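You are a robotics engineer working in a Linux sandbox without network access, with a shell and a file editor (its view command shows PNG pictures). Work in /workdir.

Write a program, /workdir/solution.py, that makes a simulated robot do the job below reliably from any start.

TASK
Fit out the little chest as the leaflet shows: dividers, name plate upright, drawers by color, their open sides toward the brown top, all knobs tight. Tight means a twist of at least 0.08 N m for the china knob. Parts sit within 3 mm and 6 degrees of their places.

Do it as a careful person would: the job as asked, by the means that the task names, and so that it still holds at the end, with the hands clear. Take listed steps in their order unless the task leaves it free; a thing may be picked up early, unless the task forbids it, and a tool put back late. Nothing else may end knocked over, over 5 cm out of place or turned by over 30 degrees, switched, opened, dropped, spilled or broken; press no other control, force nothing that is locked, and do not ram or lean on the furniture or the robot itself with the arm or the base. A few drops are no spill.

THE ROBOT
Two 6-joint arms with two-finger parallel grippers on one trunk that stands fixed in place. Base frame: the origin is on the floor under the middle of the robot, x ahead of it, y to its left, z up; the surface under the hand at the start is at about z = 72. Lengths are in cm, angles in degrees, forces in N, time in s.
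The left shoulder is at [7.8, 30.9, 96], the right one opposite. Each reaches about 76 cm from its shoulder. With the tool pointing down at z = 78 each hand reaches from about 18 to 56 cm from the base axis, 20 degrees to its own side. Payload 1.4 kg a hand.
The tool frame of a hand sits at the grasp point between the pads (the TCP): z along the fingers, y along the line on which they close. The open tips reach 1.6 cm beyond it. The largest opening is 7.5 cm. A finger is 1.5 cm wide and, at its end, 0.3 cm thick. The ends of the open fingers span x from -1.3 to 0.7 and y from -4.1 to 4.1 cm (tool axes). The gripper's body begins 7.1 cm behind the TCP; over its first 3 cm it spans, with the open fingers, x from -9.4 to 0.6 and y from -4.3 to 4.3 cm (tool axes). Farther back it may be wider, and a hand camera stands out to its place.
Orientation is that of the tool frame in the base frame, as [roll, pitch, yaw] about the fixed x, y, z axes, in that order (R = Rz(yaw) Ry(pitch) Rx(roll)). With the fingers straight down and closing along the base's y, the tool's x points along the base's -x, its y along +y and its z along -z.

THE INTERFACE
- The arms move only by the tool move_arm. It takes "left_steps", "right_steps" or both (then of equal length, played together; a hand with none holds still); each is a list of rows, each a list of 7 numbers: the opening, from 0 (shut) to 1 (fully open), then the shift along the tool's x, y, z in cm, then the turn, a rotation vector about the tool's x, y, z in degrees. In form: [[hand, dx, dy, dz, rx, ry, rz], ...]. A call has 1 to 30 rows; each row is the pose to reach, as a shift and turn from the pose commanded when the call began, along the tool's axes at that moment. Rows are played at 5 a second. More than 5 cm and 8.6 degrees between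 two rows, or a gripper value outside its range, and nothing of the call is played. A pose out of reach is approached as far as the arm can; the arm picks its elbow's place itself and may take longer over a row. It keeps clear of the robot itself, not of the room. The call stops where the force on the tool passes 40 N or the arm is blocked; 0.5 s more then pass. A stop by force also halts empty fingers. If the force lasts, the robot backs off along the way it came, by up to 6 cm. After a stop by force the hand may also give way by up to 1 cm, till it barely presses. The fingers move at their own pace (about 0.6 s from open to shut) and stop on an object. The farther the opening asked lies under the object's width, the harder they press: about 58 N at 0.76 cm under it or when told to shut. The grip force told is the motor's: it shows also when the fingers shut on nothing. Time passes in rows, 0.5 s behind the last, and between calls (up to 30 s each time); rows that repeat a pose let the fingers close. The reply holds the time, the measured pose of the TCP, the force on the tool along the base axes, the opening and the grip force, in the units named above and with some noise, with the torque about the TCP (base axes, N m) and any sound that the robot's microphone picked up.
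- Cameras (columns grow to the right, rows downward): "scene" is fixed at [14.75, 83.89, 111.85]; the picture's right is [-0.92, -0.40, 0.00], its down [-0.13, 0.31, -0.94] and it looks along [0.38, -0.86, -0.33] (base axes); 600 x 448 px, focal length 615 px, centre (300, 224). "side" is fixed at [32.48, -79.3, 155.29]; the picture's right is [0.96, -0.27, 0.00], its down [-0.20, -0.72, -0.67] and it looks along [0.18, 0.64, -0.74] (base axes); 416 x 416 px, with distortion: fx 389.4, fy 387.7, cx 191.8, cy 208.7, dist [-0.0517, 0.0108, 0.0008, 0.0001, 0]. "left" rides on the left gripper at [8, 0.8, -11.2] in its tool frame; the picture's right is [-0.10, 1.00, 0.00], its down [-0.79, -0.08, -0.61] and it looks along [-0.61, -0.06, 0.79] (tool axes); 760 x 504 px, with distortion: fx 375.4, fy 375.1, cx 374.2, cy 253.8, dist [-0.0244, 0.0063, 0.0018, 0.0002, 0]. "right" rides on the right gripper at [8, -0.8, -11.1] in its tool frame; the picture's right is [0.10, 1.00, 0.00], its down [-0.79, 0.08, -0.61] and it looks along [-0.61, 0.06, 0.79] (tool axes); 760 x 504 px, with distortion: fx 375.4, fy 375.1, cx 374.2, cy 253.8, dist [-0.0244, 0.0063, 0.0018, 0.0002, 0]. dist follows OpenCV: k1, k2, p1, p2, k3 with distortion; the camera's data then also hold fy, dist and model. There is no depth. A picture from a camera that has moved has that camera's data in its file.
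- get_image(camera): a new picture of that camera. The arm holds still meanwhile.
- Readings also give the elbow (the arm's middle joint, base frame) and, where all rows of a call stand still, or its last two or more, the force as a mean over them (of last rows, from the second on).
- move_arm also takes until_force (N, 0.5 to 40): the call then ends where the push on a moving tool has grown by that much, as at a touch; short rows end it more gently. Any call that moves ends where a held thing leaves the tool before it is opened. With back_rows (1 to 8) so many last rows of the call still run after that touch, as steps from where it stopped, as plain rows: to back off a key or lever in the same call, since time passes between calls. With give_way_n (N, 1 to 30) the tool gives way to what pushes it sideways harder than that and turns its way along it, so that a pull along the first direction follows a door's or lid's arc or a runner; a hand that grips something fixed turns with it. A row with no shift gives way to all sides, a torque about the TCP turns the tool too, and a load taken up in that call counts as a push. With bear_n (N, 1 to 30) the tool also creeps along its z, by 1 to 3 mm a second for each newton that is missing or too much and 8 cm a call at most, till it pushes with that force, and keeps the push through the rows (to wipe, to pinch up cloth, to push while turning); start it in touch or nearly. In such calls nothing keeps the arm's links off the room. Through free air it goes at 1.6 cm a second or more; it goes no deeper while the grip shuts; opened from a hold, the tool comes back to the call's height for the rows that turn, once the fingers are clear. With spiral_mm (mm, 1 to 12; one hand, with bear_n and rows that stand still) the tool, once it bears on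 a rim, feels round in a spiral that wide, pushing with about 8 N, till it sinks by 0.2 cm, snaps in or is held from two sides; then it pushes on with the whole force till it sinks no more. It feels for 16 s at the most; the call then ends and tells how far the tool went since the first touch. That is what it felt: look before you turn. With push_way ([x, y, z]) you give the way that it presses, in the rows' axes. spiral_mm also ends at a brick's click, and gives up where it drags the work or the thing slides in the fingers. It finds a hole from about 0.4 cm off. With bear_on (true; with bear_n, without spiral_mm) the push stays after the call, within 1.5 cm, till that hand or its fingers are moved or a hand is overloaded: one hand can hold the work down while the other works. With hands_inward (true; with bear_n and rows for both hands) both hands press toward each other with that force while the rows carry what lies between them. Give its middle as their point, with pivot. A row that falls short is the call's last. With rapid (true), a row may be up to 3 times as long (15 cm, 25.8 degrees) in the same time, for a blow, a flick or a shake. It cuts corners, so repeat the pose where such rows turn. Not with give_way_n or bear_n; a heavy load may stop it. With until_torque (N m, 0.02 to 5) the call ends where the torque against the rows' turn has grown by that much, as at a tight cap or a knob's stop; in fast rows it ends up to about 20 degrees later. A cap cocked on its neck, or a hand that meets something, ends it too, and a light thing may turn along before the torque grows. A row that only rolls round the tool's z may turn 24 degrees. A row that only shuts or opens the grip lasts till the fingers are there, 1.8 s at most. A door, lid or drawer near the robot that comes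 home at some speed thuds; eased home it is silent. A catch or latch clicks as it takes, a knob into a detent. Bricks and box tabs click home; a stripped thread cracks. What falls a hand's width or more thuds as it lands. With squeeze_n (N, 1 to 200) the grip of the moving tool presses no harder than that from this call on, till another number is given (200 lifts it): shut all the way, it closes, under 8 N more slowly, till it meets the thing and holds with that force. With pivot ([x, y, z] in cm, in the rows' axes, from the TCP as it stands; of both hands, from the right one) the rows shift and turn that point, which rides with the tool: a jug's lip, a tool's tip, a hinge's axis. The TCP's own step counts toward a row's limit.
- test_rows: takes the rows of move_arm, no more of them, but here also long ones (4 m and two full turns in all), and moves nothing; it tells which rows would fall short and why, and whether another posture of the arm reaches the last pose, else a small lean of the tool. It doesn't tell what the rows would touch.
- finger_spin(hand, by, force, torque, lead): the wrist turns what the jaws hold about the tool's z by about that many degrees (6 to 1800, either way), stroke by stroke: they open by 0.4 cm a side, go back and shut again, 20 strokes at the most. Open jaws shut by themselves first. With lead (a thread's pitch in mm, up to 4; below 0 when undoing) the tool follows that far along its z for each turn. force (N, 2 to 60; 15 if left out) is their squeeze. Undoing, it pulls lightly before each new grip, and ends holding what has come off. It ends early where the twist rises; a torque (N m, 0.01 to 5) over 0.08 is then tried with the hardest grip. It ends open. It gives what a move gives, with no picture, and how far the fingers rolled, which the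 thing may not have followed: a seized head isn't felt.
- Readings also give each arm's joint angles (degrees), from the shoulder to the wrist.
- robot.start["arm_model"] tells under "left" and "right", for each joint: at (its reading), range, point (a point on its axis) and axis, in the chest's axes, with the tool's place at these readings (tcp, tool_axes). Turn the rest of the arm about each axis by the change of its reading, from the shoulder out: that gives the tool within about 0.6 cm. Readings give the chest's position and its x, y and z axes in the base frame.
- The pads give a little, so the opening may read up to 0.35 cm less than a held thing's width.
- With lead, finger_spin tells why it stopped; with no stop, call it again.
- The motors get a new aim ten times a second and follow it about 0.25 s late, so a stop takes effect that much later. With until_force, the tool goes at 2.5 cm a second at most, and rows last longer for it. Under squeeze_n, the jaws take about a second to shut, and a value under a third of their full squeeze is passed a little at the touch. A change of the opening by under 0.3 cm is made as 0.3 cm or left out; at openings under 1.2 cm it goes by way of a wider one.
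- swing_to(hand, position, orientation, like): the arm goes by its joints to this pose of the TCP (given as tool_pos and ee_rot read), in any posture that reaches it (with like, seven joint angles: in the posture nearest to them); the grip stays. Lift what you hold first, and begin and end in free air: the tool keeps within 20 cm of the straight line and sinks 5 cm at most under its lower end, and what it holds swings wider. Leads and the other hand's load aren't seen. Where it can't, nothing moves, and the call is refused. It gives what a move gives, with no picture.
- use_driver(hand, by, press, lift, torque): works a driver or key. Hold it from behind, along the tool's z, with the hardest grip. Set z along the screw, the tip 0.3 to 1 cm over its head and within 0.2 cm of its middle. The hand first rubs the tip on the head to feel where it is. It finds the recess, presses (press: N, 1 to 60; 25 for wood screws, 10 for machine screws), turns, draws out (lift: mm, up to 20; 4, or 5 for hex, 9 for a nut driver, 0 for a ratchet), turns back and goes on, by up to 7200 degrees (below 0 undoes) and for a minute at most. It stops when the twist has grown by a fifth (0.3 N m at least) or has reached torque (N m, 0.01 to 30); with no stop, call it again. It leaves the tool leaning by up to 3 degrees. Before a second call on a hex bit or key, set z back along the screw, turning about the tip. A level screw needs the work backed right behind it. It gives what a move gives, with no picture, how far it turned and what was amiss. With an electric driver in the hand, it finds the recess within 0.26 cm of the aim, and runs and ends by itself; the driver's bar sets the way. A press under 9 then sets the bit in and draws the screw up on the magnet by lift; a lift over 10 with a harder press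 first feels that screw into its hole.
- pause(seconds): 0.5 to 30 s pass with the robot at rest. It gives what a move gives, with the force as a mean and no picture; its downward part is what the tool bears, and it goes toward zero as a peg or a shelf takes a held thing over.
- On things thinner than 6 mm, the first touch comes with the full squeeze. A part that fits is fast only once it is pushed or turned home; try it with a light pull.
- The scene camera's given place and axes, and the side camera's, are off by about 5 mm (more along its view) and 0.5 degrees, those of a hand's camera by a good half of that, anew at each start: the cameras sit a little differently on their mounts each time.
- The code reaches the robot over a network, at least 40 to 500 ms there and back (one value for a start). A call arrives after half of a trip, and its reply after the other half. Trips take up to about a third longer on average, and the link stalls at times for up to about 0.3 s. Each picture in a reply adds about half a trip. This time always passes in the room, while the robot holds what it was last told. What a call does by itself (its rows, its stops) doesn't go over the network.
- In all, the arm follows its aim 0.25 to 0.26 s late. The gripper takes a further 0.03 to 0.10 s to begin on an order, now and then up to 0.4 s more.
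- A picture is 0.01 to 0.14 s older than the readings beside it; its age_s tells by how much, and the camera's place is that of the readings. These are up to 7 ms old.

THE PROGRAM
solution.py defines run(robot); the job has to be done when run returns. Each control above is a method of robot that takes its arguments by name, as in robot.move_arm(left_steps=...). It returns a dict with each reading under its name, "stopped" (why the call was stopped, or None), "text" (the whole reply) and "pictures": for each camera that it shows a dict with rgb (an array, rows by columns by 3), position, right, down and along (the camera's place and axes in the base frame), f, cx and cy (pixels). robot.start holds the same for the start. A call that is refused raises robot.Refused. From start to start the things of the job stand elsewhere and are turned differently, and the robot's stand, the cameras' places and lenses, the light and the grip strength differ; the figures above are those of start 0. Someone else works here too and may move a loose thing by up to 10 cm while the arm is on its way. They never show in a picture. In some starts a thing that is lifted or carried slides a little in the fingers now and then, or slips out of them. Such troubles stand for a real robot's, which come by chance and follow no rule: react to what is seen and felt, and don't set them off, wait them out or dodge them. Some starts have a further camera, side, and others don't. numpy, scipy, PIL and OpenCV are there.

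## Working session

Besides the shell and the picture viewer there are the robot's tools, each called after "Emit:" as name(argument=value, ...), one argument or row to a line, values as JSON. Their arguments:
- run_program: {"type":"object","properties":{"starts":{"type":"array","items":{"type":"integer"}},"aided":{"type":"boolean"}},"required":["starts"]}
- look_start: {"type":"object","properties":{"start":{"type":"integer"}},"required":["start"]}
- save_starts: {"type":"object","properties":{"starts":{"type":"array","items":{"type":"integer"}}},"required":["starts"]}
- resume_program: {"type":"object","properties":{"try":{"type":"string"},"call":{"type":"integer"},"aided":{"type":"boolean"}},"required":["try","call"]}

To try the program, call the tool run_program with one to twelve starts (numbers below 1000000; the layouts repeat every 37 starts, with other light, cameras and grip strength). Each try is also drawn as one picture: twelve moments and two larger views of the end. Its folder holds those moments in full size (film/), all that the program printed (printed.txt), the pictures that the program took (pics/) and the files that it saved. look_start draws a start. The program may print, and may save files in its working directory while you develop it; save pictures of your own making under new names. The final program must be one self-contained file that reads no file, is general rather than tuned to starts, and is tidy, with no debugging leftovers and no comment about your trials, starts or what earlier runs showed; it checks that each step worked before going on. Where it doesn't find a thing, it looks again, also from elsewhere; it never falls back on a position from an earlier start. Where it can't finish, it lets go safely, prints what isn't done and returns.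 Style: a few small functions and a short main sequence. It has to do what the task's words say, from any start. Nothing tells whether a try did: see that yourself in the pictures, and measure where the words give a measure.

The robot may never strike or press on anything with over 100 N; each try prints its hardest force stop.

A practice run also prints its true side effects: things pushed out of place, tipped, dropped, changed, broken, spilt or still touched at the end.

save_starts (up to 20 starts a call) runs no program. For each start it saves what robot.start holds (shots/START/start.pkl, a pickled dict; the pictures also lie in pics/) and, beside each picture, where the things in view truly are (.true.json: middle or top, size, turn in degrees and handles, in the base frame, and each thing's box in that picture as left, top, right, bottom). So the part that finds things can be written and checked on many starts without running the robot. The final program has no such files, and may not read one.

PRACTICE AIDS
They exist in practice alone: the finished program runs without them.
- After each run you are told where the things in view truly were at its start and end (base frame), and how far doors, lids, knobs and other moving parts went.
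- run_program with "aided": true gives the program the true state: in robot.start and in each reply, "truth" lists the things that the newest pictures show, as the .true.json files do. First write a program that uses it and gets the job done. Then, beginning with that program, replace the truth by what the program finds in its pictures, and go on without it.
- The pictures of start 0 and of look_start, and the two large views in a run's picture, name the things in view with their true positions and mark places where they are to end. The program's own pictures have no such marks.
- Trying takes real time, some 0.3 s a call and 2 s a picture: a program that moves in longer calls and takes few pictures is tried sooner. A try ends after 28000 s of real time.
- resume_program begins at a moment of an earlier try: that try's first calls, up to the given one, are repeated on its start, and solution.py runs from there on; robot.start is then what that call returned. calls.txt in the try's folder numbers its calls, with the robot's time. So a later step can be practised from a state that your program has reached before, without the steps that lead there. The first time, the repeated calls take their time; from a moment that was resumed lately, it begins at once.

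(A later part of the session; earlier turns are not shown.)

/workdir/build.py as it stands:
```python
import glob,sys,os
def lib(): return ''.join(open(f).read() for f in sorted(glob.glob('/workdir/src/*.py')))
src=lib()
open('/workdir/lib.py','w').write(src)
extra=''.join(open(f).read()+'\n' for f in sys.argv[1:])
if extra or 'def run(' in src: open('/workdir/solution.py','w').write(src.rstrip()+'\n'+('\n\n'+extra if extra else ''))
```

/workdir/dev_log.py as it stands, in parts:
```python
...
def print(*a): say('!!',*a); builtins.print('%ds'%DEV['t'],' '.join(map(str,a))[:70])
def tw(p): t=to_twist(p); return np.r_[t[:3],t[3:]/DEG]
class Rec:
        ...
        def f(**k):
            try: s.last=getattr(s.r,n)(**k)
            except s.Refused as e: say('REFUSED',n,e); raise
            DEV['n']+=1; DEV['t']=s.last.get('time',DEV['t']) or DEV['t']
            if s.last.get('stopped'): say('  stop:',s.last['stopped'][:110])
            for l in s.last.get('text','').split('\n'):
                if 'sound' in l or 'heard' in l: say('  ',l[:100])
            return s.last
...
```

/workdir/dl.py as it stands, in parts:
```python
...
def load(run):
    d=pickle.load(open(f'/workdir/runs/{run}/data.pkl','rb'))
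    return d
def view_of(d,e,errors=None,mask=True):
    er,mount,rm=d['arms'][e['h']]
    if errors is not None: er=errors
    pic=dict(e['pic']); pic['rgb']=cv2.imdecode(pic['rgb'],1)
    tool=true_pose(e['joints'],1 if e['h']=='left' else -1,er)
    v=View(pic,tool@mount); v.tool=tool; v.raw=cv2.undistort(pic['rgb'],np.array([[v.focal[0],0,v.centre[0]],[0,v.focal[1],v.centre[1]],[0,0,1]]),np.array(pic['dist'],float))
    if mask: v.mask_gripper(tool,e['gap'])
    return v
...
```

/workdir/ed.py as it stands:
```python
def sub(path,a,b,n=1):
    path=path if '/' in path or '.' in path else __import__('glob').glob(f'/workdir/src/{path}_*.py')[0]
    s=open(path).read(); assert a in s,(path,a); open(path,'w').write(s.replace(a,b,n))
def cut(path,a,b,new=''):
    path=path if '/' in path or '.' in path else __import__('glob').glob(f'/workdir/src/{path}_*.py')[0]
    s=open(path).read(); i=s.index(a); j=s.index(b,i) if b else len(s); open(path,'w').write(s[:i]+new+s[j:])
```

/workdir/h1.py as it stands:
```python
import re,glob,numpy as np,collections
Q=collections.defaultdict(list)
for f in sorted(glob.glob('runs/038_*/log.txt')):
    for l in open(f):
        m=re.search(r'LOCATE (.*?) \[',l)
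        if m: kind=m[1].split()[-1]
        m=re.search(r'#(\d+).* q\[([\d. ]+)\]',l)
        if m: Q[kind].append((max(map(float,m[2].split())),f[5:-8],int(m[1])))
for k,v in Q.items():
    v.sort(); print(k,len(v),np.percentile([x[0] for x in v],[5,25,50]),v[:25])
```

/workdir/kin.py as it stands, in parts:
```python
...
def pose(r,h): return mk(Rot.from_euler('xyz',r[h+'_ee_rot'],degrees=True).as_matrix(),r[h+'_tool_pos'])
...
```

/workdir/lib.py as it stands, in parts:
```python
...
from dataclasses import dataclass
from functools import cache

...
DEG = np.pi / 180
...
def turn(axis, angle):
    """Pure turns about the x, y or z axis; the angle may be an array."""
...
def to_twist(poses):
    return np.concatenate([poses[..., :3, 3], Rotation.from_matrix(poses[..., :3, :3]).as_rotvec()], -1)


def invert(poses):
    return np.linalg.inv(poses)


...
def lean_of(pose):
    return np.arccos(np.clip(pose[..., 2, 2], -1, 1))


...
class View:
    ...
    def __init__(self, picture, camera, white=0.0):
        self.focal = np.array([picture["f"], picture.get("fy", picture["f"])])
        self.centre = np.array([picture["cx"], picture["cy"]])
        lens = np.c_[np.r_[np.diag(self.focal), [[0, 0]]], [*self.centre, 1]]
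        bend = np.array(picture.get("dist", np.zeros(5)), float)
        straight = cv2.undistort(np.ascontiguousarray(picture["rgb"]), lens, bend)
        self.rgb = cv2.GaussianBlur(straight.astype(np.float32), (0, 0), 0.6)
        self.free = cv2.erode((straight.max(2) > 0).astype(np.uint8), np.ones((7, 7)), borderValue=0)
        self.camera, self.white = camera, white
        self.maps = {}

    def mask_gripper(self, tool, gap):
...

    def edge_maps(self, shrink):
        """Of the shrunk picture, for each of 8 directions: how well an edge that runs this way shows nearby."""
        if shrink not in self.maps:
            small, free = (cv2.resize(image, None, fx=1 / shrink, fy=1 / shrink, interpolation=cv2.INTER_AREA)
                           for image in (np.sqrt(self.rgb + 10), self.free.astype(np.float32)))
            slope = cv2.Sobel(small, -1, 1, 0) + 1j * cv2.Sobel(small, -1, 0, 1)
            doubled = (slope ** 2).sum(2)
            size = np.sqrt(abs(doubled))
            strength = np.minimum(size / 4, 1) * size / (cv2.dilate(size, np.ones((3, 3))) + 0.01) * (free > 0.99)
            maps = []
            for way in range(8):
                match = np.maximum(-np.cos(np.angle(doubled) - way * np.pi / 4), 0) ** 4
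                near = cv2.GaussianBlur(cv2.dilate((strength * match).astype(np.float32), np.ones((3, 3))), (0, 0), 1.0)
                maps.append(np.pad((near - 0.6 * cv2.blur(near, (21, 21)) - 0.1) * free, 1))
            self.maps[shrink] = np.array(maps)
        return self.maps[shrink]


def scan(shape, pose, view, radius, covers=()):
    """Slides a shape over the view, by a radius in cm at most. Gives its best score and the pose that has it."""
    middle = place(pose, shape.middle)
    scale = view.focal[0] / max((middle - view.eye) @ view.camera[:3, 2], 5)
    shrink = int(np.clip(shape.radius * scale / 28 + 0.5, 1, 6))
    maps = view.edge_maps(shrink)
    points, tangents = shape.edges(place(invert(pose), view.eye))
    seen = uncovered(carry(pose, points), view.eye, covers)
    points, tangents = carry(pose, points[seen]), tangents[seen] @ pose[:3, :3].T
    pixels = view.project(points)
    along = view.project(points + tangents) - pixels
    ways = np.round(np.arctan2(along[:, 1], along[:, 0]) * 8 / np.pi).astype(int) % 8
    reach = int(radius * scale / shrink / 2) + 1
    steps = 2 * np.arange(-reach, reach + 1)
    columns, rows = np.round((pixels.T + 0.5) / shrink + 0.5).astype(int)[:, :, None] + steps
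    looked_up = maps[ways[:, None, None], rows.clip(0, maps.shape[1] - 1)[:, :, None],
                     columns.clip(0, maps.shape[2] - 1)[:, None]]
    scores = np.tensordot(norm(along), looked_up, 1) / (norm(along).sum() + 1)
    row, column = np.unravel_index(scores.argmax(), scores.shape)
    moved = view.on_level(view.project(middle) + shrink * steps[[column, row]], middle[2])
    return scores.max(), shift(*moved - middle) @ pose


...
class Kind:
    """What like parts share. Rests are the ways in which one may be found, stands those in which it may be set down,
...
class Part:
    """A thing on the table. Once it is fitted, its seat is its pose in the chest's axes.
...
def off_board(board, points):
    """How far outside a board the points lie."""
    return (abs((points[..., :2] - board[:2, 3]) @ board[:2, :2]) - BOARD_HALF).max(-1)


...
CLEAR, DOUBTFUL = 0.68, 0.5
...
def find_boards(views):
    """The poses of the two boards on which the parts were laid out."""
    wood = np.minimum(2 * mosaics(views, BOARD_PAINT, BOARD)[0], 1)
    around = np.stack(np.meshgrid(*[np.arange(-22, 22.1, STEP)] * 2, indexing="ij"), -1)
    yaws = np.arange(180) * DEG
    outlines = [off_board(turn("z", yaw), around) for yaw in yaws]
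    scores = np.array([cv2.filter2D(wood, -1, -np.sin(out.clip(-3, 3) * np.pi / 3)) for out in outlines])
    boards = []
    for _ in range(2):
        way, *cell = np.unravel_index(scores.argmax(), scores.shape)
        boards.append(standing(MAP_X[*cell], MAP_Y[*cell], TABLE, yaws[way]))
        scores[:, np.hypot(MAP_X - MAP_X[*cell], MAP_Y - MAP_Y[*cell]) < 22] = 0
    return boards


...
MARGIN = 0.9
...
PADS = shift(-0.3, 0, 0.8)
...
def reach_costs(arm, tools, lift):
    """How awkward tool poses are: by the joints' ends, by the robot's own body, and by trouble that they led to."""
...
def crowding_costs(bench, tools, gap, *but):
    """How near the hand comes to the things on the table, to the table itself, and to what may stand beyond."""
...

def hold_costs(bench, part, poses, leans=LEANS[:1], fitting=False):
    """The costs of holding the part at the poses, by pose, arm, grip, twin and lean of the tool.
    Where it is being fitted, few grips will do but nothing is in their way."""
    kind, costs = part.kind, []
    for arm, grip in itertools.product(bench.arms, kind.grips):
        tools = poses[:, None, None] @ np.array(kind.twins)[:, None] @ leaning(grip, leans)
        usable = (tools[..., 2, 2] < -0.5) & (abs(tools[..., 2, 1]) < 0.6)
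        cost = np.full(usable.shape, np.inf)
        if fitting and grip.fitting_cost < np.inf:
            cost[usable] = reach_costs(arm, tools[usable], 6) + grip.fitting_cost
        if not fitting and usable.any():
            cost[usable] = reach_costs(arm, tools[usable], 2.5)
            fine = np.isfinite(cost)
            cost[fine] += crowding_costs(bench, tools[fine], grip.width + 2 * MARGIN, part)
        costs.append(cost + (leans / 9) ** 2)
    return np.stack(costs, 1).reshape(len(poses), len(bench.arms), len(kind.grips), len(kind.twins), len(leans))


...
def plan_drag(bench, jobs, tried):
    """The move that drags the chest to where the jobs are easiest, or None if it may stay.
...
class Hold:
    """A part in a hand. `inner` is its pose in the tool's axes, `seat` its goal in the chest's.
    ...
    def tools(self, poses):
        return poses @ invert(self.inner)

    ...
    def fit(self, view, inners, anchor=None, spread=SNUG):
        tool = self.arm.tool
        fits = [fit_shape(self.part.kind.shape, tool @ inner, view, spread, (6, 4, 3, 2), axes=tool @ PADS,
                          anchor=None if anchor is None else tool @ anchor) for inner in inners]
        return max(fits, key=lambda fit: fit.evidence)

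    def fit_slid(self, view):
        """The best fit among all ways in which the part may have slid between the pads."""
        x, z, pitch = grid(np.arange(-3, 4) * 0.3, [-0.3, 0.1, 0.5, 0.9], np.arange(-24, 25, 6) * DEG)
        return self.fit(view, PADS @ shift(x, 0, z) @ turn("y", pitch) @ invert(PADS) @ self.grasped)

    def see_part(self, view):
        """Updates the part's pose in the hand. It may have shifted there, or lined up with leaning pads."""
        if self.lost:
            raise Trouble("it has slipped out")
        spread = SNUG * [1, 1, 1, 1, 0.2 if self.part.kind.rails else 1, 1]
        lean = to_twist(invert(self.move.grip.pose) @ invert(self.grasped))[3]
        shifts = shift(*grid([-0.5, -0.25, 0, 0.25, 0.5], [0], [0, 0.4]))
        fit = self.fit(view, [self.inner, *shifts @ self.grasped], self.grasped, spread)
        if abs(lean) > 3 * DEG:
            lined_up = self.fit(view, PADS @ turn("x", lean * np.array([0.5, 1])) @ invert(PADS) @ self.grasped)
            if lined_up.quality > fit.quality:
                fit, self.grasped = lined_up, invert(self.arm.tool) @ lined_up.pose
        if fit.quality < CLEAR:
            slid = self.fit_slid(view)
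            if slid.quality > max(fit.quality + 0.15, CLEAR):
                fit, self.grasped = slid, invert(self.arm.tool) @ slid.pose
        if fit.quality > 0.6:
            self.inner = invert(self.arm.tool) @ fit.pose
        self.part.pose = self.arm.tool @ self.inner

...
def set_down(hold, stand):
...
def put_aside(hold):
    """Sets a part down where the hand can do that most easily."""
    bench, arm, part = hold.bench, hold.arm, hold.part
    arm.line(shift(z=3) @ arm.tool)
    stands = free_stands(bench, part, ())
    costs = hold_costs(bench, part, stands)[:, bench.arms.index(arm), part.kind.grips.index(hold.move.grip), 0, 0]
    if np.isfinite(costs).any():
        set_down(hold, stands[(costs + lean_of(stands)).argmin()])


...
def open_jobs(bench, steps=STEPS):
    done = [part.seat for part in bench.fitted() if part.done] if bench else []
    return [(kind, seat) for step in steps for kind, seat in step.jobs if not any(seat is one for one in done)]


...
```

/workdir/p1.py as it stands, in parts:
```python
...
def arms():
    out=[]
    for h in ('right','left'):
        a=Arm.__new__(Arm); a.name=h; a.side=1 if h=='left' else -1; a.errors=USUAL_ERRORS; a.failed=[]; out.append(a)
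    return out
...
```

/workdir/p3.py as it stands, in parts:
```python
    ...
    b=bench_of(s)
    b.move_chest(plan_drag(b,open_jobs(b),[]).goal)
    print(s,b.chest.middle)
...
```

```bash
cd /workdir && cat > h3.py <<'E'
from dl import *
import time,lib
exec(open('h1.py').read().split('for k,v in Q')[0])
cache_={}
class A: pass
for k,L in Q.items():
    for q,run,i in sorted(L,key=lambda x:x[1:]):
        if q>=.68: continue
        if run not in cache_: cache_={run:load(run)}
        d=cache_[run]; e=d['log'][i]; v=view_of(d,e); n,pose=[f for f in e['fits'] if f[0] not in('CHEST','FRONT')][0]
        h=Hold.__new__(Hold); h.arm=A(); h.arm.tool=v.tool; h.part=Part(Kind('',getattr(lib,n)),pose); h.grasped=invert(v.tool)@pose
        t=time.time(); f=h.fit_slid(v); tw=to_twist(invert(PADS)@invert(v.tool)@f.pose@invert(h.grasped)@PADS)
        print(k,run,i,q,'%.2f'%f.quality,tw[:3],tw[3:]/DEG,'ADOPT' if f.quality>max(q+.15,.68) else '','%.1fs'%(time.time()-t))
E
python h3.py
```

```text
divider 038_start102 39 0.57 0.72 [-0.3   0.02 -0.36] [ 0.64 11.15 -0.3 ] ADOPT 1.4s
divider 038_start106 39 0.57 0.62 [-0.07 -0.01 -0.27] [-0.06  0.82 -0.07]  1.2s
divider 038_start108 39 0.59 0.66 [ 0.01  0.   -0.14] [-0.34  0.67  0.  ]  1.0s
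plate 038_start100 82 0.65 0.76 [ 0.7  -0.01 -0.2 ] [ -0.06 -29.36  -0.  ]  1.0s
plate 038_start100 83 0.64 0.70 [ 0.69 -0.   -0.21] [ -0.04 -29.23  -0.04]  0.9s
plate 038_start100 85 0.62 0.66 [ 0.9  0.  -0.4] [-0.03  6.4   0.07]  0.9s
plate 038_start100 86 0.62 0.62 [-0.03 -0.01  0.03] [-0.    0.64 -0.03]  0.9s
plate 038_start102 91 0.67 0.72 [ 0.74  0.   -0.54] [ -0.01 -27.58   0.04]  1.0s
plate 038_start108 107 0.64 0.73 [ 0.7  -0.   -0.61] [ -0.06 -27.69   0.02]  1.1s
plate 038_start108 108 0.62 0.73 [ 1.3   0.   -0.69] [-0.04 26.7   0.03]  1.1s
plate 038_start109 84 0.58 0.77 [ 1.22 -0.   -0.47] [ 0.05 14.73 -0.08] ADOPT 1.1s
plate 038_start109 86 0.49 0.67 [ 0.81 -0.    0.16] [ 0.03 12.48 -0.07]  1.0s
drawer 038_start100 111 0.39 0.84 [-0.03  0.09  0.6 ] [  0.15 -25.55   0.34] ADOPT 1.2s
drawer 038_start100 112 0.44 0.87 [-0.08  0.1   0.66] [  0.1  -25.03   0.29] ADOPT 1.0s
drawer 038_start100 113 0.61 0.85 [-0.91  0.03  1.01] [  0.23 -25.51   0.32] ADOPT 1.0s
drawer 038_start100 115 0.49 0.81 [-0.36  0.07 -0.09] [ -0.51 -25.5    0.46] ADOPT 1.2s
drawer 038_start100 116 0.42 0.88 [-0.91  0.04  1.01] [  0.23 -25.52   0.35] ADOPT 1.1s
drawer 038_start100 118 0.48 0.90 [-0.92  0.03  1.02] [  0.24 -25.61   0.35] ADOPT 0.9s
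drawer 038_start100 119 0.46 0.84 [-0.9   0.03  1.  ] [  0.2  -25.48   0.37] ADOPT 0.9s
drawer 038_start100 121 0.42 0.91 [-0.91  0.03  1.01] [  0.21 -25.45   0.4 ] ADOPT 1.1s
drawer 038_start100 122 0.45 0.84 [-0.91  0.03  1.  ] [  0.21 -25.6    0.39] ADOPT 1.2s
drawer 038_start100 124 0.44 0.91 [-0.92  0.03  1.01] [  0.19 -25.41   0.39] ADOPT 1.1s
drawer 038_start100 125 0.44 0.87 [-0.91  0.04  1.  ] [  0.19 -25.52   0.31] ADOPT 1.2s
drawer 038_start102 135 0.6 0.74 [-1.28  0.05  1.07] [-2.32 -0.55  0.9 ]  1.1s
drawer 038_start102 169 0.19 0.27 [-0.66 -0.03  0.05] [ 0.2  -7.77 -0.08]  1.4s
drawer 038_start109 103 0.13 0.13 [-0.86  0.02 -0.32] [-0.04  0.01  0.01]  0.9s
knob 038_start100 182 0.66 0.66 [ 0.    0.   -0.01] [0.01 0.11 0.  ]  1.0s
knob 038_start100 224 0.64 0.70 [ 0.07 -0.   -0.09] [-0.09  0.09 -0.  ]  1.1s
knob 038_start100 249 0.67 0.66 [ 0.08  0.02 -0.14] [-0.13 -0.28  0.01]  1.0s
knob 038_start100 268 0.6 0.61 [ 0.23  0.   -0.3 ] [ 0.08  0.75 -0.  ]  1.0s
knob 038_start100 269 0.66 0.68 [-0.06  0.01  0.08] [-0.05  0.15  0.01]  1.0s
knob 038_start100 270 0.63 0.68 [ 0.17  0.   -0.21] [-0.12 -5.3   0.01]  1.1s
knob 038_start100 288 0.64 0.71 [ 0.12 -0.   -0.14] [ 0.16 -4.59 -0.01]  0.9s
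knob 038_start100 318 0.66 0.65 [-0.04 -0.    0.05] [ 0.04 -0.38  0.  ]  1.1s
knob 038_start102 190 0.66 0.64 [-0.05 -0.    0.07] [ 0.01  0.42 -0.  ]  0.9s
knob 038_start102 212 0.67 0.67 [-0.04  0.01  0.06] [-0.16  0.27  0.02]  0.9s
knob 038_start102 253 0.61 0.60 [ 0.28 -0.03 -0.37] [ 0.09  5.11 -0.03]  1.0s
knob 038_start102 254 0.63 0.64 [ 0.18 -0.   -0.17] [ 0.03 -5.3  -0.01]  0.9s
knob 038_start102 257 0.65 0.66 [-0.06 -0.    0.1 ] [-0.04  0.51  0.  ]  1.0s
knob 038_start102 258 0.65 0.62 [ 0.11  0.01 -0.06] [ 0.01 -4.95  0.  ]  0.9s
knob 038_start106 217 0.66 0.67 [ 0.11 -0.01 -0.05] [-0.12 -5.09  0.01]  1.0s
knob 038_start106 240 0.66 0.71 [ 0.13  0.01 -0.15] [ 0.27 -4.75 -0.02]  0.9s
knob 038_start106 263 0.66 0.65 [-0.01  0.    0.02] [ 0.07 -0.01 -0.  ]  1.0s
knob 038_start106 283 0.65 0.62 [-0.03  0.    0.04] [-0.    0.01  0.  ]  0.9s
knob 038_start108 211 0.67 0.69 [-0.05  0.01  0.07] [-0.02  0.25 -0.  ]  1.2s
knob 038_start108 293 0.6 0.62 [-0.02  0.01  0.03] [-0.02  0.13  0.  ]  1.0s
knob 038_start109 165 0.53 0.58 [ 0.29 -0.   -0.2 ] [-0.13 -5.34  0.02]  1.1s
knob 038_start109 186 0.63 0.66 [ 0.04 -0.    0.11] [ 0.11 -5.1  -0.01]  1.1s
knob 038_start109 187 0.67 0.75 [ 0.05  0.01 -0.05] [ 0.14 -0.24 -0.01]  1.3s
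knob 038_start109 206 0.67 0.73 [ 0.11  0.03 -0.09] [ 0.05 -4.91 -0.  ]  0.9s
knob 038_start109 231 0.5 0.50 [ 0.27 -0.   -0.39] [ 0.15  5.35 -0.01]  0.9s
knob 038_start109 251 0.61 0.68 [ 0.12  0.01 -0.1 ] [ 0.08 -4.95 -0.  ]  1.0s
knob 038_start109 257 0.55 0.59 [-0.18 -0.02  0.27] [ 0.42  0.75 -0.01]  1.0s
knob 038_start109 258 0.65 0.64 [-0.05 -0.01  0.09] [ 0.23  0.06 -0.02]  1.1s
knob 038_start109 259 0.62 0.66 [ 0.45 -0.   -0.24] [  0.05 -12.01  -0.01]  0.9s
knob 038_start109 262 0.66 0.64 [-0.11 -0.01  0.2 ] [ 0.08  0.3  -0.01]  0.9s
knob 038_start109 270 0.65 0.64 [-0.08 -0.    0.14] [-0.04  0.14  0.  ]  1.1s
knob 038_start109 284 0.64 0.69 [ 0.07 -0.   -0.03] [ 0.13 -4.97 -0.01]  1.3s
knob 038_start109 290 0.54 0.55 [-0.19 -0.    0.26] [ 0.05  0.13 -0.  ]  1.0s
knob 038_start109 310 0.59 0.60 [-0.03 -0.01  0.11] [ 0.07  0.82 -0.  ]  0.9s
knob 038_start109 311 0.65 0.66 [ 0.47  0.01 -0.34] [  0.05 -12.75   0.01]  0.9s
knob 038_start109 312 0.65 0.69 [-0.04 -0.01  0.07] [-0.01  0.2   0.  ]  1.0s
knob 038_start78 173 0.67 0.65 [0. 0. 0.] [-0.16  0.    0.02]  0.9s
knob 038_start85 185 0.67 0.69 [-0.04  0.    0.06] [0.07 0.26 0.  ]  0.9s
knob 038_start85 251 0.6 0.62 [-0.23  0.02  0.18] [-0.01 -0.46 -0.  ]  0.9s
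knob 038_start85 252 0.55 0.60 [-0.04 -0.01 -0.  ] [ 0.04 -5.66 -0.  ]  0.9s
knob 038_start85 253 0.53 0.62 [ 0.27 -0.04 -0.41] [ 0.17  5.3  -0.04]  0.9s
```

```bash
cd /workdir && python - <<'E'
from ed import *
sub('80','slid.quality > max(fit.quality + 0.15, CLEAR)','slid.quality > max(fit.quality + 0.15, 0.8)')
sub('80','''    costs = hold_costs(bench, part, stands)[:, bench.arms.index(arm), part.kind.grips.index(hold.move.grip), 0, 0]
    if np.isfinite(costs).any():
        set_down(hold, stands[(costs + lean_of(stands)).argmin()])
''','''    costs = table_costs(bench, arm, hold.tools(stands), hold.move.grip, part) + 3 * lean_of(stands)
    if np.isfinite(costs).any():
        set_down(hold, stands[costs.argmin()])
''')
sub('70','''def hold_costs(''','''def table_costs(bench, arm, tools, grip, part):
    """The costs of tool poses that take the part from the table or set it down there."""
    costs = reach_costs(arm, tools, 2.5)
    fine = np.isfinite(costs)
    costs[fine] += crowding_costs(bench, tools[fine], grip.width + 2 * MARGIN, part)
    return costs


def hold_costs(''')
sub('70','''            cost[usable] = reach_costs(arm, tools[usable], 2.5)
            fine = np.isfinite(cost)
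            cost[fine] += crowding_costs(bench, tools[fine], grip.width + 2 * MARGIN, part)
''','''            cost[usable] = table_costs(bench, arm, tools[usable], grip, part)
''')
E
python build.py dev_log.py; (timeout 550 python p1c.py "[49,63,41,65]" > /tmp/a.txt 2>&1 &  timeout 550 python p1c.py "[51,69,72,57]" > /tmp/b.txt 2>&1; wait); cat /tmp/a.txt /tmp/b.txt
```

```text
49 DRAG L [34.7  8.7] y44 w5 lon:R sho:R sho:R nam:R red:L yel:L/s115>R/s43>R gre:L pin:L tea:L gre:L/s43>L kno:R/s11 kno:R/s148/l-8>R/s90>R/s42>L/s11 kno:L/s11 kno:R/s11 kno:L/s11 kno:R/s11>L/s11 58s
63 DRAG R [35.5  4.4] y-9 w15 lon:R sho:R sho:R nam:R/s15/l8>L red:L yel:L gre:L pin:L tea:L gre:L kno:L/s11 kno:L/s11 kno:R/s30>L/s11 kno:R/s11 kno:R/s11 kno:L/s33/l-8>L/s11 59s
41 FAIL grey drawer aside knob:R/s74 aside knob:L/s11 DRAG L [38.5  5.9] y93 w16 lon:R sho:R sho:R/s11 nam:R/s15>R red:L yel:L gre:L pin:L tea:L gre:L/s90>L/s45>L kno:R/s11 kno:L/s58>L/s42>L/s11 kno:R/s11 kno:R/s11 kno:L/s11 kno:L/s11 75s
65 DRAG R [36.9  0.1] y-50 w4 lon:R/l8 sho:R sho:R nam:R/s11 red:L yel:L/s11 gre:L pin:L/s90>L/s45>L tea:L gre:L kno:R/s11 kno:R/s11 kno:R/s11 kno:R/s11 kno:R/s11 kno:R/s11 29s
51 DRAG L [37.6  8.2] y-3 w18 lon:R/l8 sho:R sho:R/s11 nam:R>L/s25>L red:L yel:L/s11 gre:L/s11 pin:L/s110>L/s45>L tea:L gre:L kno:L/s148>L/s90>L/s42>L/s11 kno:L/s11 kno:R/s11>L/s11 kno:R/s11 kno:R/s11 kno:R/s11 79s
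69 DRAG R [40.2 -0.1] y142 w9 lon:R/l8 sho:R sho:R nam:R red:L yel:L/s11 gre:L/s43/l8>L pin:L/s22>L/s11 tea:L gre:L kno:R/s90>R/s42>R/s11 kno:R/s11 kno:R/s11 kno:R/s11 kno:R/s11 kno:R/s11 39s
72 DRAG L [41.8 10.6] y171 w24 lon:R/s11/l15 sho:R/s22 sho:R/s11 nam:R/s11 red:L/s11 yel:L/s43/l-15>L gre:L pin:L/s22 tea:L gre:L kno:L/s11 kno:L/s11 kno:R/s11 kno:R/s11>L/s11 kno:R/s11>L/s11 kno:R/s11>L/s11 56s
57 DRAG L [43.3  4.2] y-84 w22 lon:R/l22 sho:R/s11 sho:R/s11 nam:R/s15>L/s25>L/s11 red:L yel:L/s45>L gre:L/s11 pin:L/s45>L tea:L gre:L kno:L/s30>L/s11 kno:L/s42>L/s11 kno:R/s30>R/s11 kno:R/s11>L/s42/l8>L/s11 kno:R/s11 kno:R/s11 57s
```

Emit:
run_program(
  starts=[77,82,83,89,90,91,92,93,95,96,97,141],
)

```text
start 77: the simulator could not run this start; take another

start 82: the simulator could not run this start; take another

start 83: the simulator could not run this start; take another

start 89: the program ran to its end; ended at 2695 s after 1149 calls; force stops 0; side effects: none; picture: runs/039_start89/film.png
truly, at the start (base frame, cm): little chest frame middle [47.6, 4.6, 74.9], turned 31.0 degrees; long divider middle [57.7, -26.5, 75.1], turned -90.0 degrees; short divider middle [48.0, -30.0, 75.1], turned 0.0 degrees; short divider middle [48.0, -35.3, 75.1], turned 0.0 degrees; name plate middle [34.5, -31.8, 73.4], turned -173.0 degrees; red mini drawer middle [45.9, 29.0, 76.0], turned -94.0 degrees; yellow mini drawer middle [53.2, 35.6, 76.0], turned 175.0 degrees; green mini drawer middle [31.2, 42.5, 75.7], turned -50.0 degrees; pink mini drawer middle [54.6, 24.0, 76.0], turned 176.0 degrees; teal mini drawer middle [46.6, 39.0, 76.0], turned 86.0 degrees; grey mini drawer middle [35.1, 21.8, 75.7], turned 51.0 degrees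; china knob middle [48.5, -11.3, 73.2], turned 86.0 degrees; china knob middle [52.0, -22.1, 74.1], turned -9.0 degrees; china knob middle [42.0, -17.5, 74.1], turned 165.0 degrees; china knob middle [42.4, -23.5, 74.1], turned -88.0 degrees; china knob middle [41.1, -11.7, 73.2], turned -104.0 degrees
truly, at the end (base frame, cm): little chest frame middle [37.8, 1.9, 74.9], turned 32.0 degrees; long divider middle [38.1, 1.3, 74.8], turned -148.0 degrees; short divider middle [35.6, -0.3, 74.8], turned 122.0 degrees; short divider middle [40.6, 2.8, 74.8], turned 122.0 degrees; name plate middle [34.5, 7.1, 77.6], turned 32.0 degrees; red mini drawer middle [31.8, 0.3, 76.0], turned 32.0 degrees; yellow mini drawer middle [36.8, 3.4, 76.0], turned 32.0 degrees; green mini drawer middle [41.8, 6.6, 76.0], turned 32.0 degrees; pink mini drawer middle [34.5, -4.0, 76.0], turned 32.0 degrees; teal mini drawer middle [39.5, -0.9, 76.0], turned 33.0 degrees; grey mini drawer middle [44.4, 2.2, 76.0], turned 33.0 degrees; china knob middle [36.8, 3.4, 79.4], turned -124.0 degrees; china knob middle [39.4, -0.9, 79.4], turned 139.0 degrees; china knob middle [41.8, 6.5, 79.4], turned -46.0 degrees; china knob middle [34.5, -4.0, 79.4], turned 59.0 degrees; china knob middle [31.9, 0.3, 79.4], turned 110.0 degrees
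894s grey drawer: stopped in row 4 (left hand): the held thing left the too
2695s The chest is fitted out.
2695s END real 5067s pics 281 open 0

start 90: the simulator could not run this start; take another

start 91: the simulator could not run this start; take another

start 92: the simulator could not run this start; take another

start 93: the simulator could not run this start; take another

start 95: the simulator could not run this start; take another

start 96: the simulator could not run this start; take another

start 97: the simulator could not run this start; take another

start 141: the simulator could not run this start; take another
```

```bash
cd /workdir; ls -d runs/039*; for d in runs/039*; do echo $d $(ls $d | tr '\n' ' '); tail -1 $d/log.txt 2>/dev/null | cut -c1-150; done; free -m; df -h /workdir | tail -1; du -sh runs
```

```text
runs/039_start141
runs/039_start77
runs/039_start82
runs/039_start83
runs/039_start89
runs/039_start90
runs/039_start91
runs/039_start92
runs/039_start93
runs/039_start95
runs/039_start96
runs/039_start97
runs/039_start141 log.txt pics printed.txt solution.py
runs/039_start77 log.txt pics printed.txt solution.py
runs/039_start82 log.txt pics printed.txt solution.py
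70/108s stock 17
runs/039_start83 log.txt pics printed.txt solution.py
71/133s stock 17
runs/039_start89 calls.txt data.pkl film film.png log.txt pics printed.txt solution.py
1149/2695s !! END real 5067s pics 281 open 0
runs/039_start90 log.txt pics printed.txt solution.py
runs/039_start91 log.txt pics printed.txt solution.py
runs/039_start92 log.txt pics printed.txt solution.py
71/118s stock 17
runs/039_start93 log.txt pics printed.txt solution.py
runs/039_start95 log.txt pics printed.txt solution.py
runs/039_start96 log.txt pics printed.txt solution.py
runs/039_start97 log.txt pics printed.txt solution.py
               total        used        free      shared  buff/cache   available
Mem:            3984         328        3654          13         229        3656
Swap:              0           0           0
/dev/vda        252G  6.3G   75G   8% /
4.5G	runs
```

```bash
cd /workdir && dmesg 2>/dev/null | tail -5; uptime; cat /sys/fs/cgroup/memory.events 2>/dev/null; ls -l --time-style=full-iso runs/039*/log.txt runs/039*/printed.txt runs/039*/solution.py | awk '{print $5,$7,$9}'; for d in runs/039*; do echo $d $(ls $d/pics | wc -l); done; cat src/50_calibrate.py; cat p1.py
```

```text
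 13:11:53 up  6:09,  0 users,  load average: 0.01, 0.02, 0.17
0 11:44:43.439742616 runs/039_start141/log.txt
0 11:44:42.875742595 runs/039_start141/printed.txt
105416 11:44:41.424265020 runs/039_start141/solution.py
0 11:44:42.799742592 runs/039_start77/log.txt
0 11:44:42.325187496 runs/039_start77/printed.txt
105416 11:44:41.974803967 runs/039_start77/solution.py
36 11:58:47.055773449 runs/039_start82/log.txt
0 11:44:24.657452160 runs/039_start82/printed.txt
105416 11:44:24.242361954 runs/039_start82/solution.py
36 11:59:23.407774778 runs/039_start83/log.txt
0 11:44:58.855743179 runs/039_start83/printed.txt
105416 11:44:58.514918861 runs/039_start83/solution.py
30027 13:08:54.279927220 runs/039_start89/log.txt
144 13:08:54.279927220 runs/039_start89/printed.txt
105416 11:44:25.572940505 runs/039_start89/solution.py
0 11:45:03.871743363 runs/039_start90/log.txt
0 11:45:01.455743274 runs/039_start90/printed.txt
105416 11:45:01.085250178 runs/039_start90/solution.py
0 11:44:40.623742513 runs/039_start91/log.txt
0 11:44:39.953939418 runs/039_start91/printed.txt
105416 11:44:39.581544390 runs/039_start91/solution.py
36 11:59:08.631774238 runs/039_start92/log.txt
0 11:44:27.086555375 runs/039_start92/printed.txt
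105416 11:44:25.709652247 runs/039_start92/solution.py
0 11:45:03.671743355 runs/039_start93/log.txt
0 11:45:01.411743273 runs/039_start93/printed.txt
105416 11:45:00.976878515 runs/039_start93/solution.py
0 11:44:42.783742592 runs/039_start95/log.txt
0 11:44:41.984523937 runs/039_start95/printed.txt
105416 11:44:41.603114269 runs/039_start95/solution.py
0 11:45:04.075743370 runs/039_start96/log.txt
0 11:45:02.128858826 runs/039_start96/printed.txt
105416 11:45:01.775743286 runs/039_start96/solution.py
0 11:44:26.131741983 runs/039_start97/log.txt
0 11:44:25.679741967 runs/039_start97/printed.txt
105416 11:44:25.352387128 runs/039_start97/solution.py
runs/039_start141 72
runs/039_start77 72
runs/039_start82 72
runs/039_start83 72
runs/039_start89 570
runs/039_start90 72
runs/039_start91 72
runs/039_start92 72
runs/039_start93 72
runs/039_start95 72
runs/039_start96 72
runs/039_start97 72
# ---------------------------------------------------------------- calibration

AHEAD = np.array([0, 15, 70, 95, 0, 0]) * DEG
SURVEY = [(22, 50, 97, 10, -12), (33, 50, 97, 10, -4), (46, 46, 96, 0, 10), (48, 22, 96, 0, 10),
          (36, 5, 97, -15, 2), (23, 18, 97, 0, -12), (34, 24, 97, 0, -5)]


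def rest_pose(arm):
    return pointing_down(22, 48 * arm.side, 98)


def survey_poses(arm):
    return [pointing_down(x, y * arm.side, z, yaw * arm.side * DEG, pitch * DEG) for x, y, z, yaw, pitch in SURVEY]


def match_fingers(views, tool):
    """Fits the fingers' outlines in all views. Gives the worst quality and the tool's pose."""
    for reaches in ((8, 5, 3), (2,)):
        fits = []
        for view, fingers in views:
            fits.append(fit_shape(fingers, tool, view, [0.4, 0.4, 0.4, *[0.25 * DEG] * 3], reaches, anchor=np.eye(4)))
            tool = fits[-1].pose
    return min(fit.quality for fit in fits), tool


def fit_mount(arm, pose):
    """Finds where the camera truly sits, from the fingers' outlines at two gaps. Tells whether they were clear."""
    arm.swing(pose)
    views = []
    for gap in (FULL_GAP, 3):
        arm.set_gap(gap)
        views.append((arm.look(masked=False), finger_shape(arm.gap)))
        views[-1][0].camera = arm.read_mount
    steps = np.linspace(-1, 1, 6)
    firsts = shift(*grid(steps, steps * 0.7, steps))
    quality, tool = max((match_fingers(views, first) for first in firsts), key=lambda found: found[0])
    arm.mount = invert(tool) @ arm.read_mount
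    return quality > 0.8


def spot_chest(view, poses, radius):
    """The best fit of the chest near any of the poses."""
    scans = sorted((scan(CHEST, pose, view, radius) for pose in poses), key=lambda found: -found[0])
    firsts = [pose for _, pose in scans[:4]] + [scans[0][1] @ turn("z", np.pi)]
    return best_fit(CHEST, firsts, view, loose(3, 6), 30, reaches=(12, 8, 5, 3, 2))


def search_chest(views):
    """The chest's pose from the view that shows it best, or None."""
    x, y, yaw = grid([30, 42, 54], [-12, 0, 12, 24], np.arange(36) * 10 * DEG)
    fits = [spot_chest(view, standing(x, y, TABLE, yaw), 7) for view in views]
    best = max(fits, key=lambda fit: fit.evidence * (fit.quality > 0.75))
    return best.pose if best.quality > 0.75 else None


def viewing_poses(arm, target, distance, yaws, pitches, tilts=(0,)):
    """Tool poses from which the camera sees the target clear of the fingers."""
    yaw, pitch, tilt = grid(yaws, pitches, tilts)
    sight = arm.mount[:3, 3] + distance * np.array([-np.sin(22 * DEG), 0, np.cos(22 * DEG)])
    return pointing_down(*target, yaw, pitch) @ turn("x", tilt) @ shift(*-sight)


def calibration_poses(arm, chest, count):
    """Views of the chest whose joint angles differ as much as they can, ordered by the wrist's roll."""
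    middle = carry(chest, np.array([[0, 1.2, RIM]]))[0]
    poses = np.vstack([viewing_poses(arm, middle, distance, np.arange(-180, 180, 15) * DEG,
                                     np.array([-15, 0, 15, 30]) * DEG, np.array([-25, -12, 0, 12, 25]) * DEG)
                       for distance in (24, 32)])
    usable = (arm.room(poses) > 6 * DEG) & (poses[:, 2, 3] > 86) & (poses[:, 0, 3] > 24)
    usable &= (poses[:, 0, 3] < middle[0] + 3) & (poses[:, 1, 3] * arm.side > -18)
    poses = poses[usable & (arm.solve(poses)[:, 2] > 40 * DEG)]
    joints = arm.solve(poses) * [2, 2, 1, 2, 2, 1]
    chosen = [int(joints[:, 5].argmin())]
    while len(chosen) < count:
        chosen.append(int(norm(joints[:, None] - joints[chosen]).min(1).argmax()))
    return poses[sorted(chosen, key=lambda index: joints[index, 5])]


def fit_errors(arms, sightings, chest):
    """Fits the arms' errors and the chest's place to sightings: (arm, joints, chest in the tool's axes).
    Gives the chest's pose."""
    def misfits(values):
        errors = dict(zip(arms, values[3:].reshape(len(arms), -1)))
        seen = np.array([true_pose(joints, arm.side, errors[arm]) @ local for arm, joints, local in sightings])
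        return to_twist(invert(standing(*values[:2], TABLE, values[2])) @ seen) * [1, 1, 1, 15, 15, 15]

    def residuals(values):
        sizes = misfits(values) / 0.1
        sizes /= (1 + (sizes ** 2).sum(1, keepdims=True) / 25) ** 0.25
        errors = values[3:].reshape(len(arms), -1)
        ahead = [true_pose(AHEAD, arm.side, own) - forward(AHEAD, arm.side) for arm, own in zip(arms, errors)]
        return np.r_[sizes.ravel(), ((errors - USUAL_ERRORS) / ERROR_SPREAD).ravel(), np.ravel(ahead)[3::4] / 0.3]

    first = np.r_[chest[:2, 3], yaw_of(chest), np.concatenate([arm.errors for arm in arms])]
    values = least_squares(residuals, first, x_scale=np.r_[1, 1, 0.05, np.tile(ERROR_SPREAD, len(arms))]).x
    for arm, errors in zip(arms, values[3:].reshape(len(arms), -1)):
        arm.errors = errors
    return standing(*values[:2], TABLE, values[2])


def survey(arm, poses):
    """Views from the poses, past the shut fingers."""
    arm.opening = 0.0
    views = []
    for pose in poses:
        arm.swing(pose)
        views.append(arm.look())
    return views


def calibrate(arms):
    """Fits the arms' errors to views of the chest. Gives the chest's pose and all views."""
    views, sightings = [], []
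    for arm in arms:
        if not any(fit_mount(arm, pointing_down(x, y * arm.side, 91)) for x, y in ((38, 24), (44, 12), (32, 40))):
            print("The", arm.name, "camera's place is unsure.")
        views += survey(arm, survey_poses(arm))
        chest = search_chest(views[-4:])
        if chest is None:
            raise Trouble("the chest isn't in sight")
        for view in survey(arm, calibration_poses(arm, chest, 7)):
            fit = spot_chest(view, chest @ turn("z", np.arange(-12, 13, 4) * DEG), 8)
            views.append(view)
            if fit.quality > 0.75:
                sightings.append((arm, view.joints, arm.mount @ invert(view.camera) @ fit.pose))
        arm.swing(rest_pose(arm))
        arm.white = table_color([view for view in views if view.arm is arm])
    chest = fit_errors(arms, sightings, chest)
    for view in views:
        view.camera = true_pose(view.joints, view.arm.side, view.arm.errors) @ view.arm.mount
        view.white = view.arm.white
    return chest, views


from lib import *
import pickle,sys,time
np.set_printoptions(precision=1,suppress=True,linewidth=200)
K={k.name:k for k in KINDS}
def arms():
    out=[]
    for h in ('right','left'):
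        a=Arm.__new__(Arm); a.name=h; a.side=1 if h=='left' else -1; a.errors=USUAL_ERRORS; a.failed=[]; out.append(a)
    return out
def bench_of(s):
    chest,B,P=pickle.load(open(f'v/bench{s}.pkl','rb')); b=Bench(arms(),chest,B)
    if s==49: P=[(n,p) for n,p in P if n!='short divider']+[('short divider',standing(38,y,BOARD,0)) for y in(-20,-25.3)]
    for n,p in P:
        if n=='knob': p=p@turn('z',np.arctan2(p[2,1],p[2,0]))
        if lean_of(p)<8*DEG: p=standing(*p[:2,3],b.level(p[:3,3]),yaw_of(p))
        else: p=shift(z=max(0,TABLE-carry(p,K[n].shape.points if n!='knob' else KNOB.rings.reshape(-1,3))[:,2].min()))@p
        b.parts.append(Part(K[n],p))
    return b
def desc(m):
    t=m.grip.pose; lean=to_twist(invert(m.part@t)@m.tool)[3]/DEG
    return '%s%s%s'%(m.arm.name[0].upper(),'' if abs(t[2,2]+1)<.01 else '/s%d'%round(np.arccos(np.clip(-t[2,2],-1,1))/DEG),'/l%d'%round(lean) if abs(lean)>1 else '')
if __name__=='__main__':
  for s in eval(sys.argv[1]):
    b=bench_of(s); t0=time.time(); w0=working_costs(b,b.chest.pose[None],JOBS)[0]; m=plan_drag(b,JOBS); c0=b.chest.pose
    if m: b.move_chest(m.goal)
    print(s,c0[:2,3],round(yaw_of(c0)/DEG),'w%.0f'%w0,'->',(b.chest.pose[:2,3],round(yaw_of(invert(c0)@m.goal)/DEG),desc(m),'w%.0f'%working_costs(b,b.chest.pose[None],JOBS)[0]) if m else None,'%.0fs'%(time.time()-t0))
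    out=[]; t0=time.time()
    for kind,seat in JOBS:
        p=b.loose(kind)[0]; o=kind.name[:3]+':'
        for i in range(4):
            try: m=plan_move(b,p,seat)
            except Trouble: o+='FAIL';p.seat=seat;p.pose=b.chest.pose@seat;break
            o+=desc(m)+'>'*(not m.final); p.pose=m.goal
            if kind is KNOBS: p.pose=p.pose@turn('z',np.arctan2(p.pose[2,1],p.pose[2,0]))
            if m.final: p.seat=seat; break
        else: o+='LOOP';p.seat=seat
        out.append(o)
    print('   ',*out,'%.0fs'%(time.time()-t0),flush=True)
```

```bash
cd /workdir && python - <<'E'
from ed import *
sub('00','from functools import cache','from functools import cache, lru_cache')
sub('20','''        straight = cv2.undistort(np.ascontiguousarray(picture["rgb"]), lens, bend)
        self.rgb = cv2.GaussianBlur(straight.astype(np.float32), (0, 0), 0.6)
        self.free = cv2.erode((straight.max(2) > 0).astype(np.uint8), np.ones((7, 7)), borderValue=0)
        self.camera, self.white = camera, white
        self.maps = {}
''','''        self.straight = cv2.undistort(np.ascontiguousarray(picture["rgb"]), lens, bend)
        self.free = cv2.erode((self.straight.max(2) > 0).astype(np.uint8), np.ones((7, 7)), borderValue=0)
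        self.camera, self.white = camera, white

    @property
    @lru_cache(maxsize=5)
    def rgb(self):
        return cv2.GaussianBlur(self.straight.astype(np.float32), (0, 0), 0.6)
''')
cut('20','    def edge_maps(self','def scan(','''    @lru_cache(maxsize=4)
    def edge_maps(self, shrink):
        """Of the shrunk picture, for each of 8 directions: how well an edge that runs this way shows nearby."""
        small, free = (cv2.resize(image, None, fx=1 / shrink, fy=1 / shrink, interpolation=cv2.INTER_AREA)
                       for image in (np.sqrt(self.rgb + 10), self.free.astype(np.float32)))
        slope = cv2.Sobel(small, -1, 1, 0) + 1j * cv2.Sobel(small, -1, 0, 1)
        doubled = (slope ** 2).sum(2)
        size, angle = np.sqrt(abs(doubled)), np.angle(doubled)
        strength = np.minimum(size / 4, 1) * size / (cv2.dilate(size, np.ones((3, 3))) + 0.01) * (free > 0.99)
        maps = []
        for way in range(8):
            match = np.maximum(-np.cos(angle - way * np.pi / 4), 0) ** 4
            near = cv2.GaussianBlur(cv2.dilate((strength * match).astype(np.float32), np.ones((3, 3))), (0, 0), 1.0)
            maps.append(np.pad((near - 0.6 * cv2.blur(near, (21, 21)) - 0.1) * free, 1).astype(np.float16))
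        return np.array(maps)


''')
sub('60','''    outlines = [off_board(turn("z", yaw), around) for yaw in yaws]
''','''    outlines = (off_board(turn("z", yaw), around) for yaw in yaws)
''')
sub('m1.py','plan_drag(b,open_jobs(b))','plan_drag(b,open_jobs(b),[])')
E
python build.py dev_log.py; python m1.py 039_start89 p | cut -c1-1000
```

```text
load peak 123 MB now 122 cpu 1
views peak 152 MB now 153 cpu 1
search peak 184 MB now 184 cpu 8
spot peak 188 MB now 184 cpu 11
boards peak 242 MB now 194 cpu 12
red drawer peak 242 MB now 207 cpu 14
yellow drawer peak 242 MB now 211 cpu 16
green drawer peak 242 MB now 215 cpu 18
pink drawer peak 242 MB now 215 cpu 20
teal drawer peak 242 MB now 215 cpu 23
grey drawer peak 242 MB now 215 cpu 25
long divider peak 242 MB now 211 cpu 27
short divider peak 242 MB now 193 cpu 30
name plate peak 242 MB now 231 cpu 32
knob peak 250 MB now 250 cpu 39
[('chest', [47.32, 5.18, 74.98]), ('red drawer', [46.07, 29.25, 75.42]), ('yellow drawer', [53.19, 35.87, 75.54]), ('green drawer', [31.14, 42.8, 75.27]), ('pink drawer', [54.81, 24.13, 75.49]), ('teal drawer', [46.74, 39.31, 75.47]), ('grey drawer', [35.16, 21.97, 75.33]), ('long divider', [57.92, -26.84, 75.25]), ('short divider', [48.29, -30.35, 75.02]), ('short divider', [48.21, -35.68, 75.17]), ('name plate', [34.66, -32.18, 73.23]), ('knob', [28.89, -31.58, 73.28]), ('knob', [41.2, -11.7, 73.51]), ('knob', [52.2, -22.46, 74.4]), ('knob', [48.68, -11.46, 73.38]), ('knob', [42.59, -23.74, 74.24]), ('knob', [42.26, -17.8, 74.16])]
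drag peak 300 MB now 250 cpu 45
knob peak 300 MB now 250 cpu 45
knob peak 300 MB now 250 cpu 46
knob peak 300 MB now 250 cpu 46
knob peak 300 MB now 250 cpu 46
knob peak 300 MB now 250 cpu 46
knob peak 300 MB now 250 cpu 46
         8926209 function calls (8925489 primitive calls) in 26.329 seconds

   Ordered by: cumulative time
   List reduced from 311 to 25 due to restriction <25>

   ncalls  tottime  percall  cumtime  percall filename:lineno(function)
       10    0.002    0.000   26.330    2.633 /workdir/lib.py:1159(find_parts)
       16    0.007    0.000   15.123    0.945 /workdir/lib.py:1138(recognize)
       10    0.004    0.000   10.909    1.091 /workdir/lib.py:1080(paint_spots)
       10    0.942    0.094   10.860    1.086 /workdir/lib.py:1055(mosaics)
     1408    0.021    0.000   10.776    0.008 /workdir/lib.py:1099(fit_upright)
     1408    0.309    0.000   10.715    0.008 /workdir/lib.py:390(fit_shape)
       96    0.005    0.000    9.055    0.094 /workdir/lib.py:1127(fit_in_views)
     5248    0.113    0.000    7.160    0.001 /workdir/lib.py:372(match_edges)
      280    0.671    0.002    6.684    0.024 /workdir/lib.py:275(likeness)
   197719    4.763    0.000    4.763    0.000 {method 'reduce' of 'numpy.ufunc' objects}
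     8180    0.224    0.000    4.690    0.001 /workdir/lib.py:224(uncovered)
      840    1.482    0.002    4.664    0.006 /workdir/lib.py:278(<genexpr>)
    39862    0.028    0.000    4.283    0.000 {method 'sum' of 'numpy.ndarray' objects}
     6080    0.028    0.000    4.051    0.001 /workdir/lib.py:298(shows)
41232/40512    0.020    0.000    3.780    0.000 {built-in method builtins.sorted}
     2132    0.005    0.000    3.759    0.002 /workdir/lib.py:1144(<genexpr>)
     2100    0.827    0.000    3.754    0.002 /workdir/lib.py:337(scan)
    68784    3.167    0.000    3.310    0.000 /workdir/lib.py:213(behind)
     5248    0.812    0.000    2.677    0.001 /workdir/lib.py:301(find_edges)
    34036    2.034    0.000    2.046    0.000 /workdir/lib.py:281(project)
    27736    0.125    0.000    1.692    0.000 /workdir/lib.py:291(sample)
    10496    0.195    0.000    1.526    0.000 /workdir/lib.py:381(edge_errors)
    27736    1.137    0.000    1.137    0.000 {remap}
     5728    0.051    0.000    1.134    0.000 {built-in method builtins.sum}
```

```bash
cd /workdir && grep -n "left the tool" -B8 -A22 runs/039_start89/log.txt | cut -c1-200 | head -50; grep -h "plan left w4.9\|plan left w5.7" runs/03[1289]*/log.txt | awk '{print $4}' | sort | uniq -c; for r in 038_start100 038_start102 039_start89; do awk '/grasped/{n++} /stop: .*left the tool/{print n}' runs/$r/log.txt; done
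```

```text
156-456/864s CP 10 grey drawer
157-464/874s  close q0.89 vote 2.0 pics [140, 141]
158-464/874s LOCATE grey drawer [35.1 22.1 75.2] l11 y51 
159-464/874s  plan left w4.9 slant0 lean0 roll-69 room47 -> SEAT [44.6  2. ] l0
160-469/881s   sight #142 [-0.02 -0.05  0.19] paint 1.00
161-471/882s   sight #143 [0.03 0.14 0.02] paint 1.00
162-473/889s   grasped [ 0.11  0.01  0.07 -0.25  0.1   0.05] gap 4.8
163-476/891s   held #144 q[0.91] [-0.1  0.  -0.1  0.5 -0.5 -0.1] gap 4.8
164:477/894s   stop: stopped in row 4 (left hand): the held thing left the tool; the commanded pose is now the measured one
165-477/894s    heard: thud
166:477/894s !! grey drawer: stopped in row 4 (left hand): the held thing left the tool; the commanded pose is now the measured one
167-482/899s CP 11 grey drawer
168-490/911s  close q0.00 vote 1.4 pics [146, 147]
169-498/923s  close q0.83 vote 2.0 pics [148, 149]
170-498/923s LOCATE grey drawer [38.  17.6 74.6] l0 y57 
171-498/923s  plan left w4.9 slant0 lean0 roll93 room24 -> SEAT [44.6  2. ] l0
172-503/930s   sight #150 [-0.04 -0.04  0.21] paint 1.00
173-505/932s   sight #151 [ 0.02 -0.02  0.03] paint 0.98
174-507/938s   grasped [ 0.04 -0.    0.13 -0.08 -0.01 -0.13] gap 4.8
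175-510/941s   held #152 q[0.93] [ 0.1  0.  -0.2  0.2  0.3  0. ] gap 4.8
176-514/945s    #153 off [ 0.18 -0.11  6.48 -0.81  0.05  0.73] cq0.77 [-0.  -0.1  0.1] q[0.88] [ 0.2 -0.  -0.5 -0.7 -0.1 -0.3] 
177-516/951s    #154 off [-0.35  0.35  5.17  1.43 -0.23 -0.38] cq0.78 [ 0.1 -0.   0.2] q[0.97] [ 0.1  0.  -0.2  0.2  0.4  0. ] 
178-518/957s    #155 off [ 0.14 -0.11  3.33  0.21 -0.14 -0.27] cq0.74 [-0.1 -0.   0. ]  
179-519/961s   let go tz 0.01 [1.8, -0.4, 1.9]
180-522/964s   HEIGHT #156 grey drawer 0.11 
181-522/964s CP 12 knob
182-530/977s  close q0.74 vote inf pics [157, 158]
183-530/977s LOCATE knob [ 40.8 -11.7  73.4] l0 y0 
184-530/977s  plan right w2.3 slant11 lean0 roll84 room33 -> SEAT [32.   0.5] l1
185-535/988s   sight #159 [ 0.66 -0.19  0.04] paint 0.99
186-537/990s   sight #160 [ 0.1  -0.15  0.07] paint 0.93
187-539/996s   grasped [ 0.04  0.13 -0.07 -0.41  0.03  0.04] gap 2.19
188-542/999s   held #161 q[0.65 0.71] [ 0.1  0.   0.1  0.  -0.1  0. ] gap 2.19
     67 w4.9
     67 w5.7
11
11
11
```

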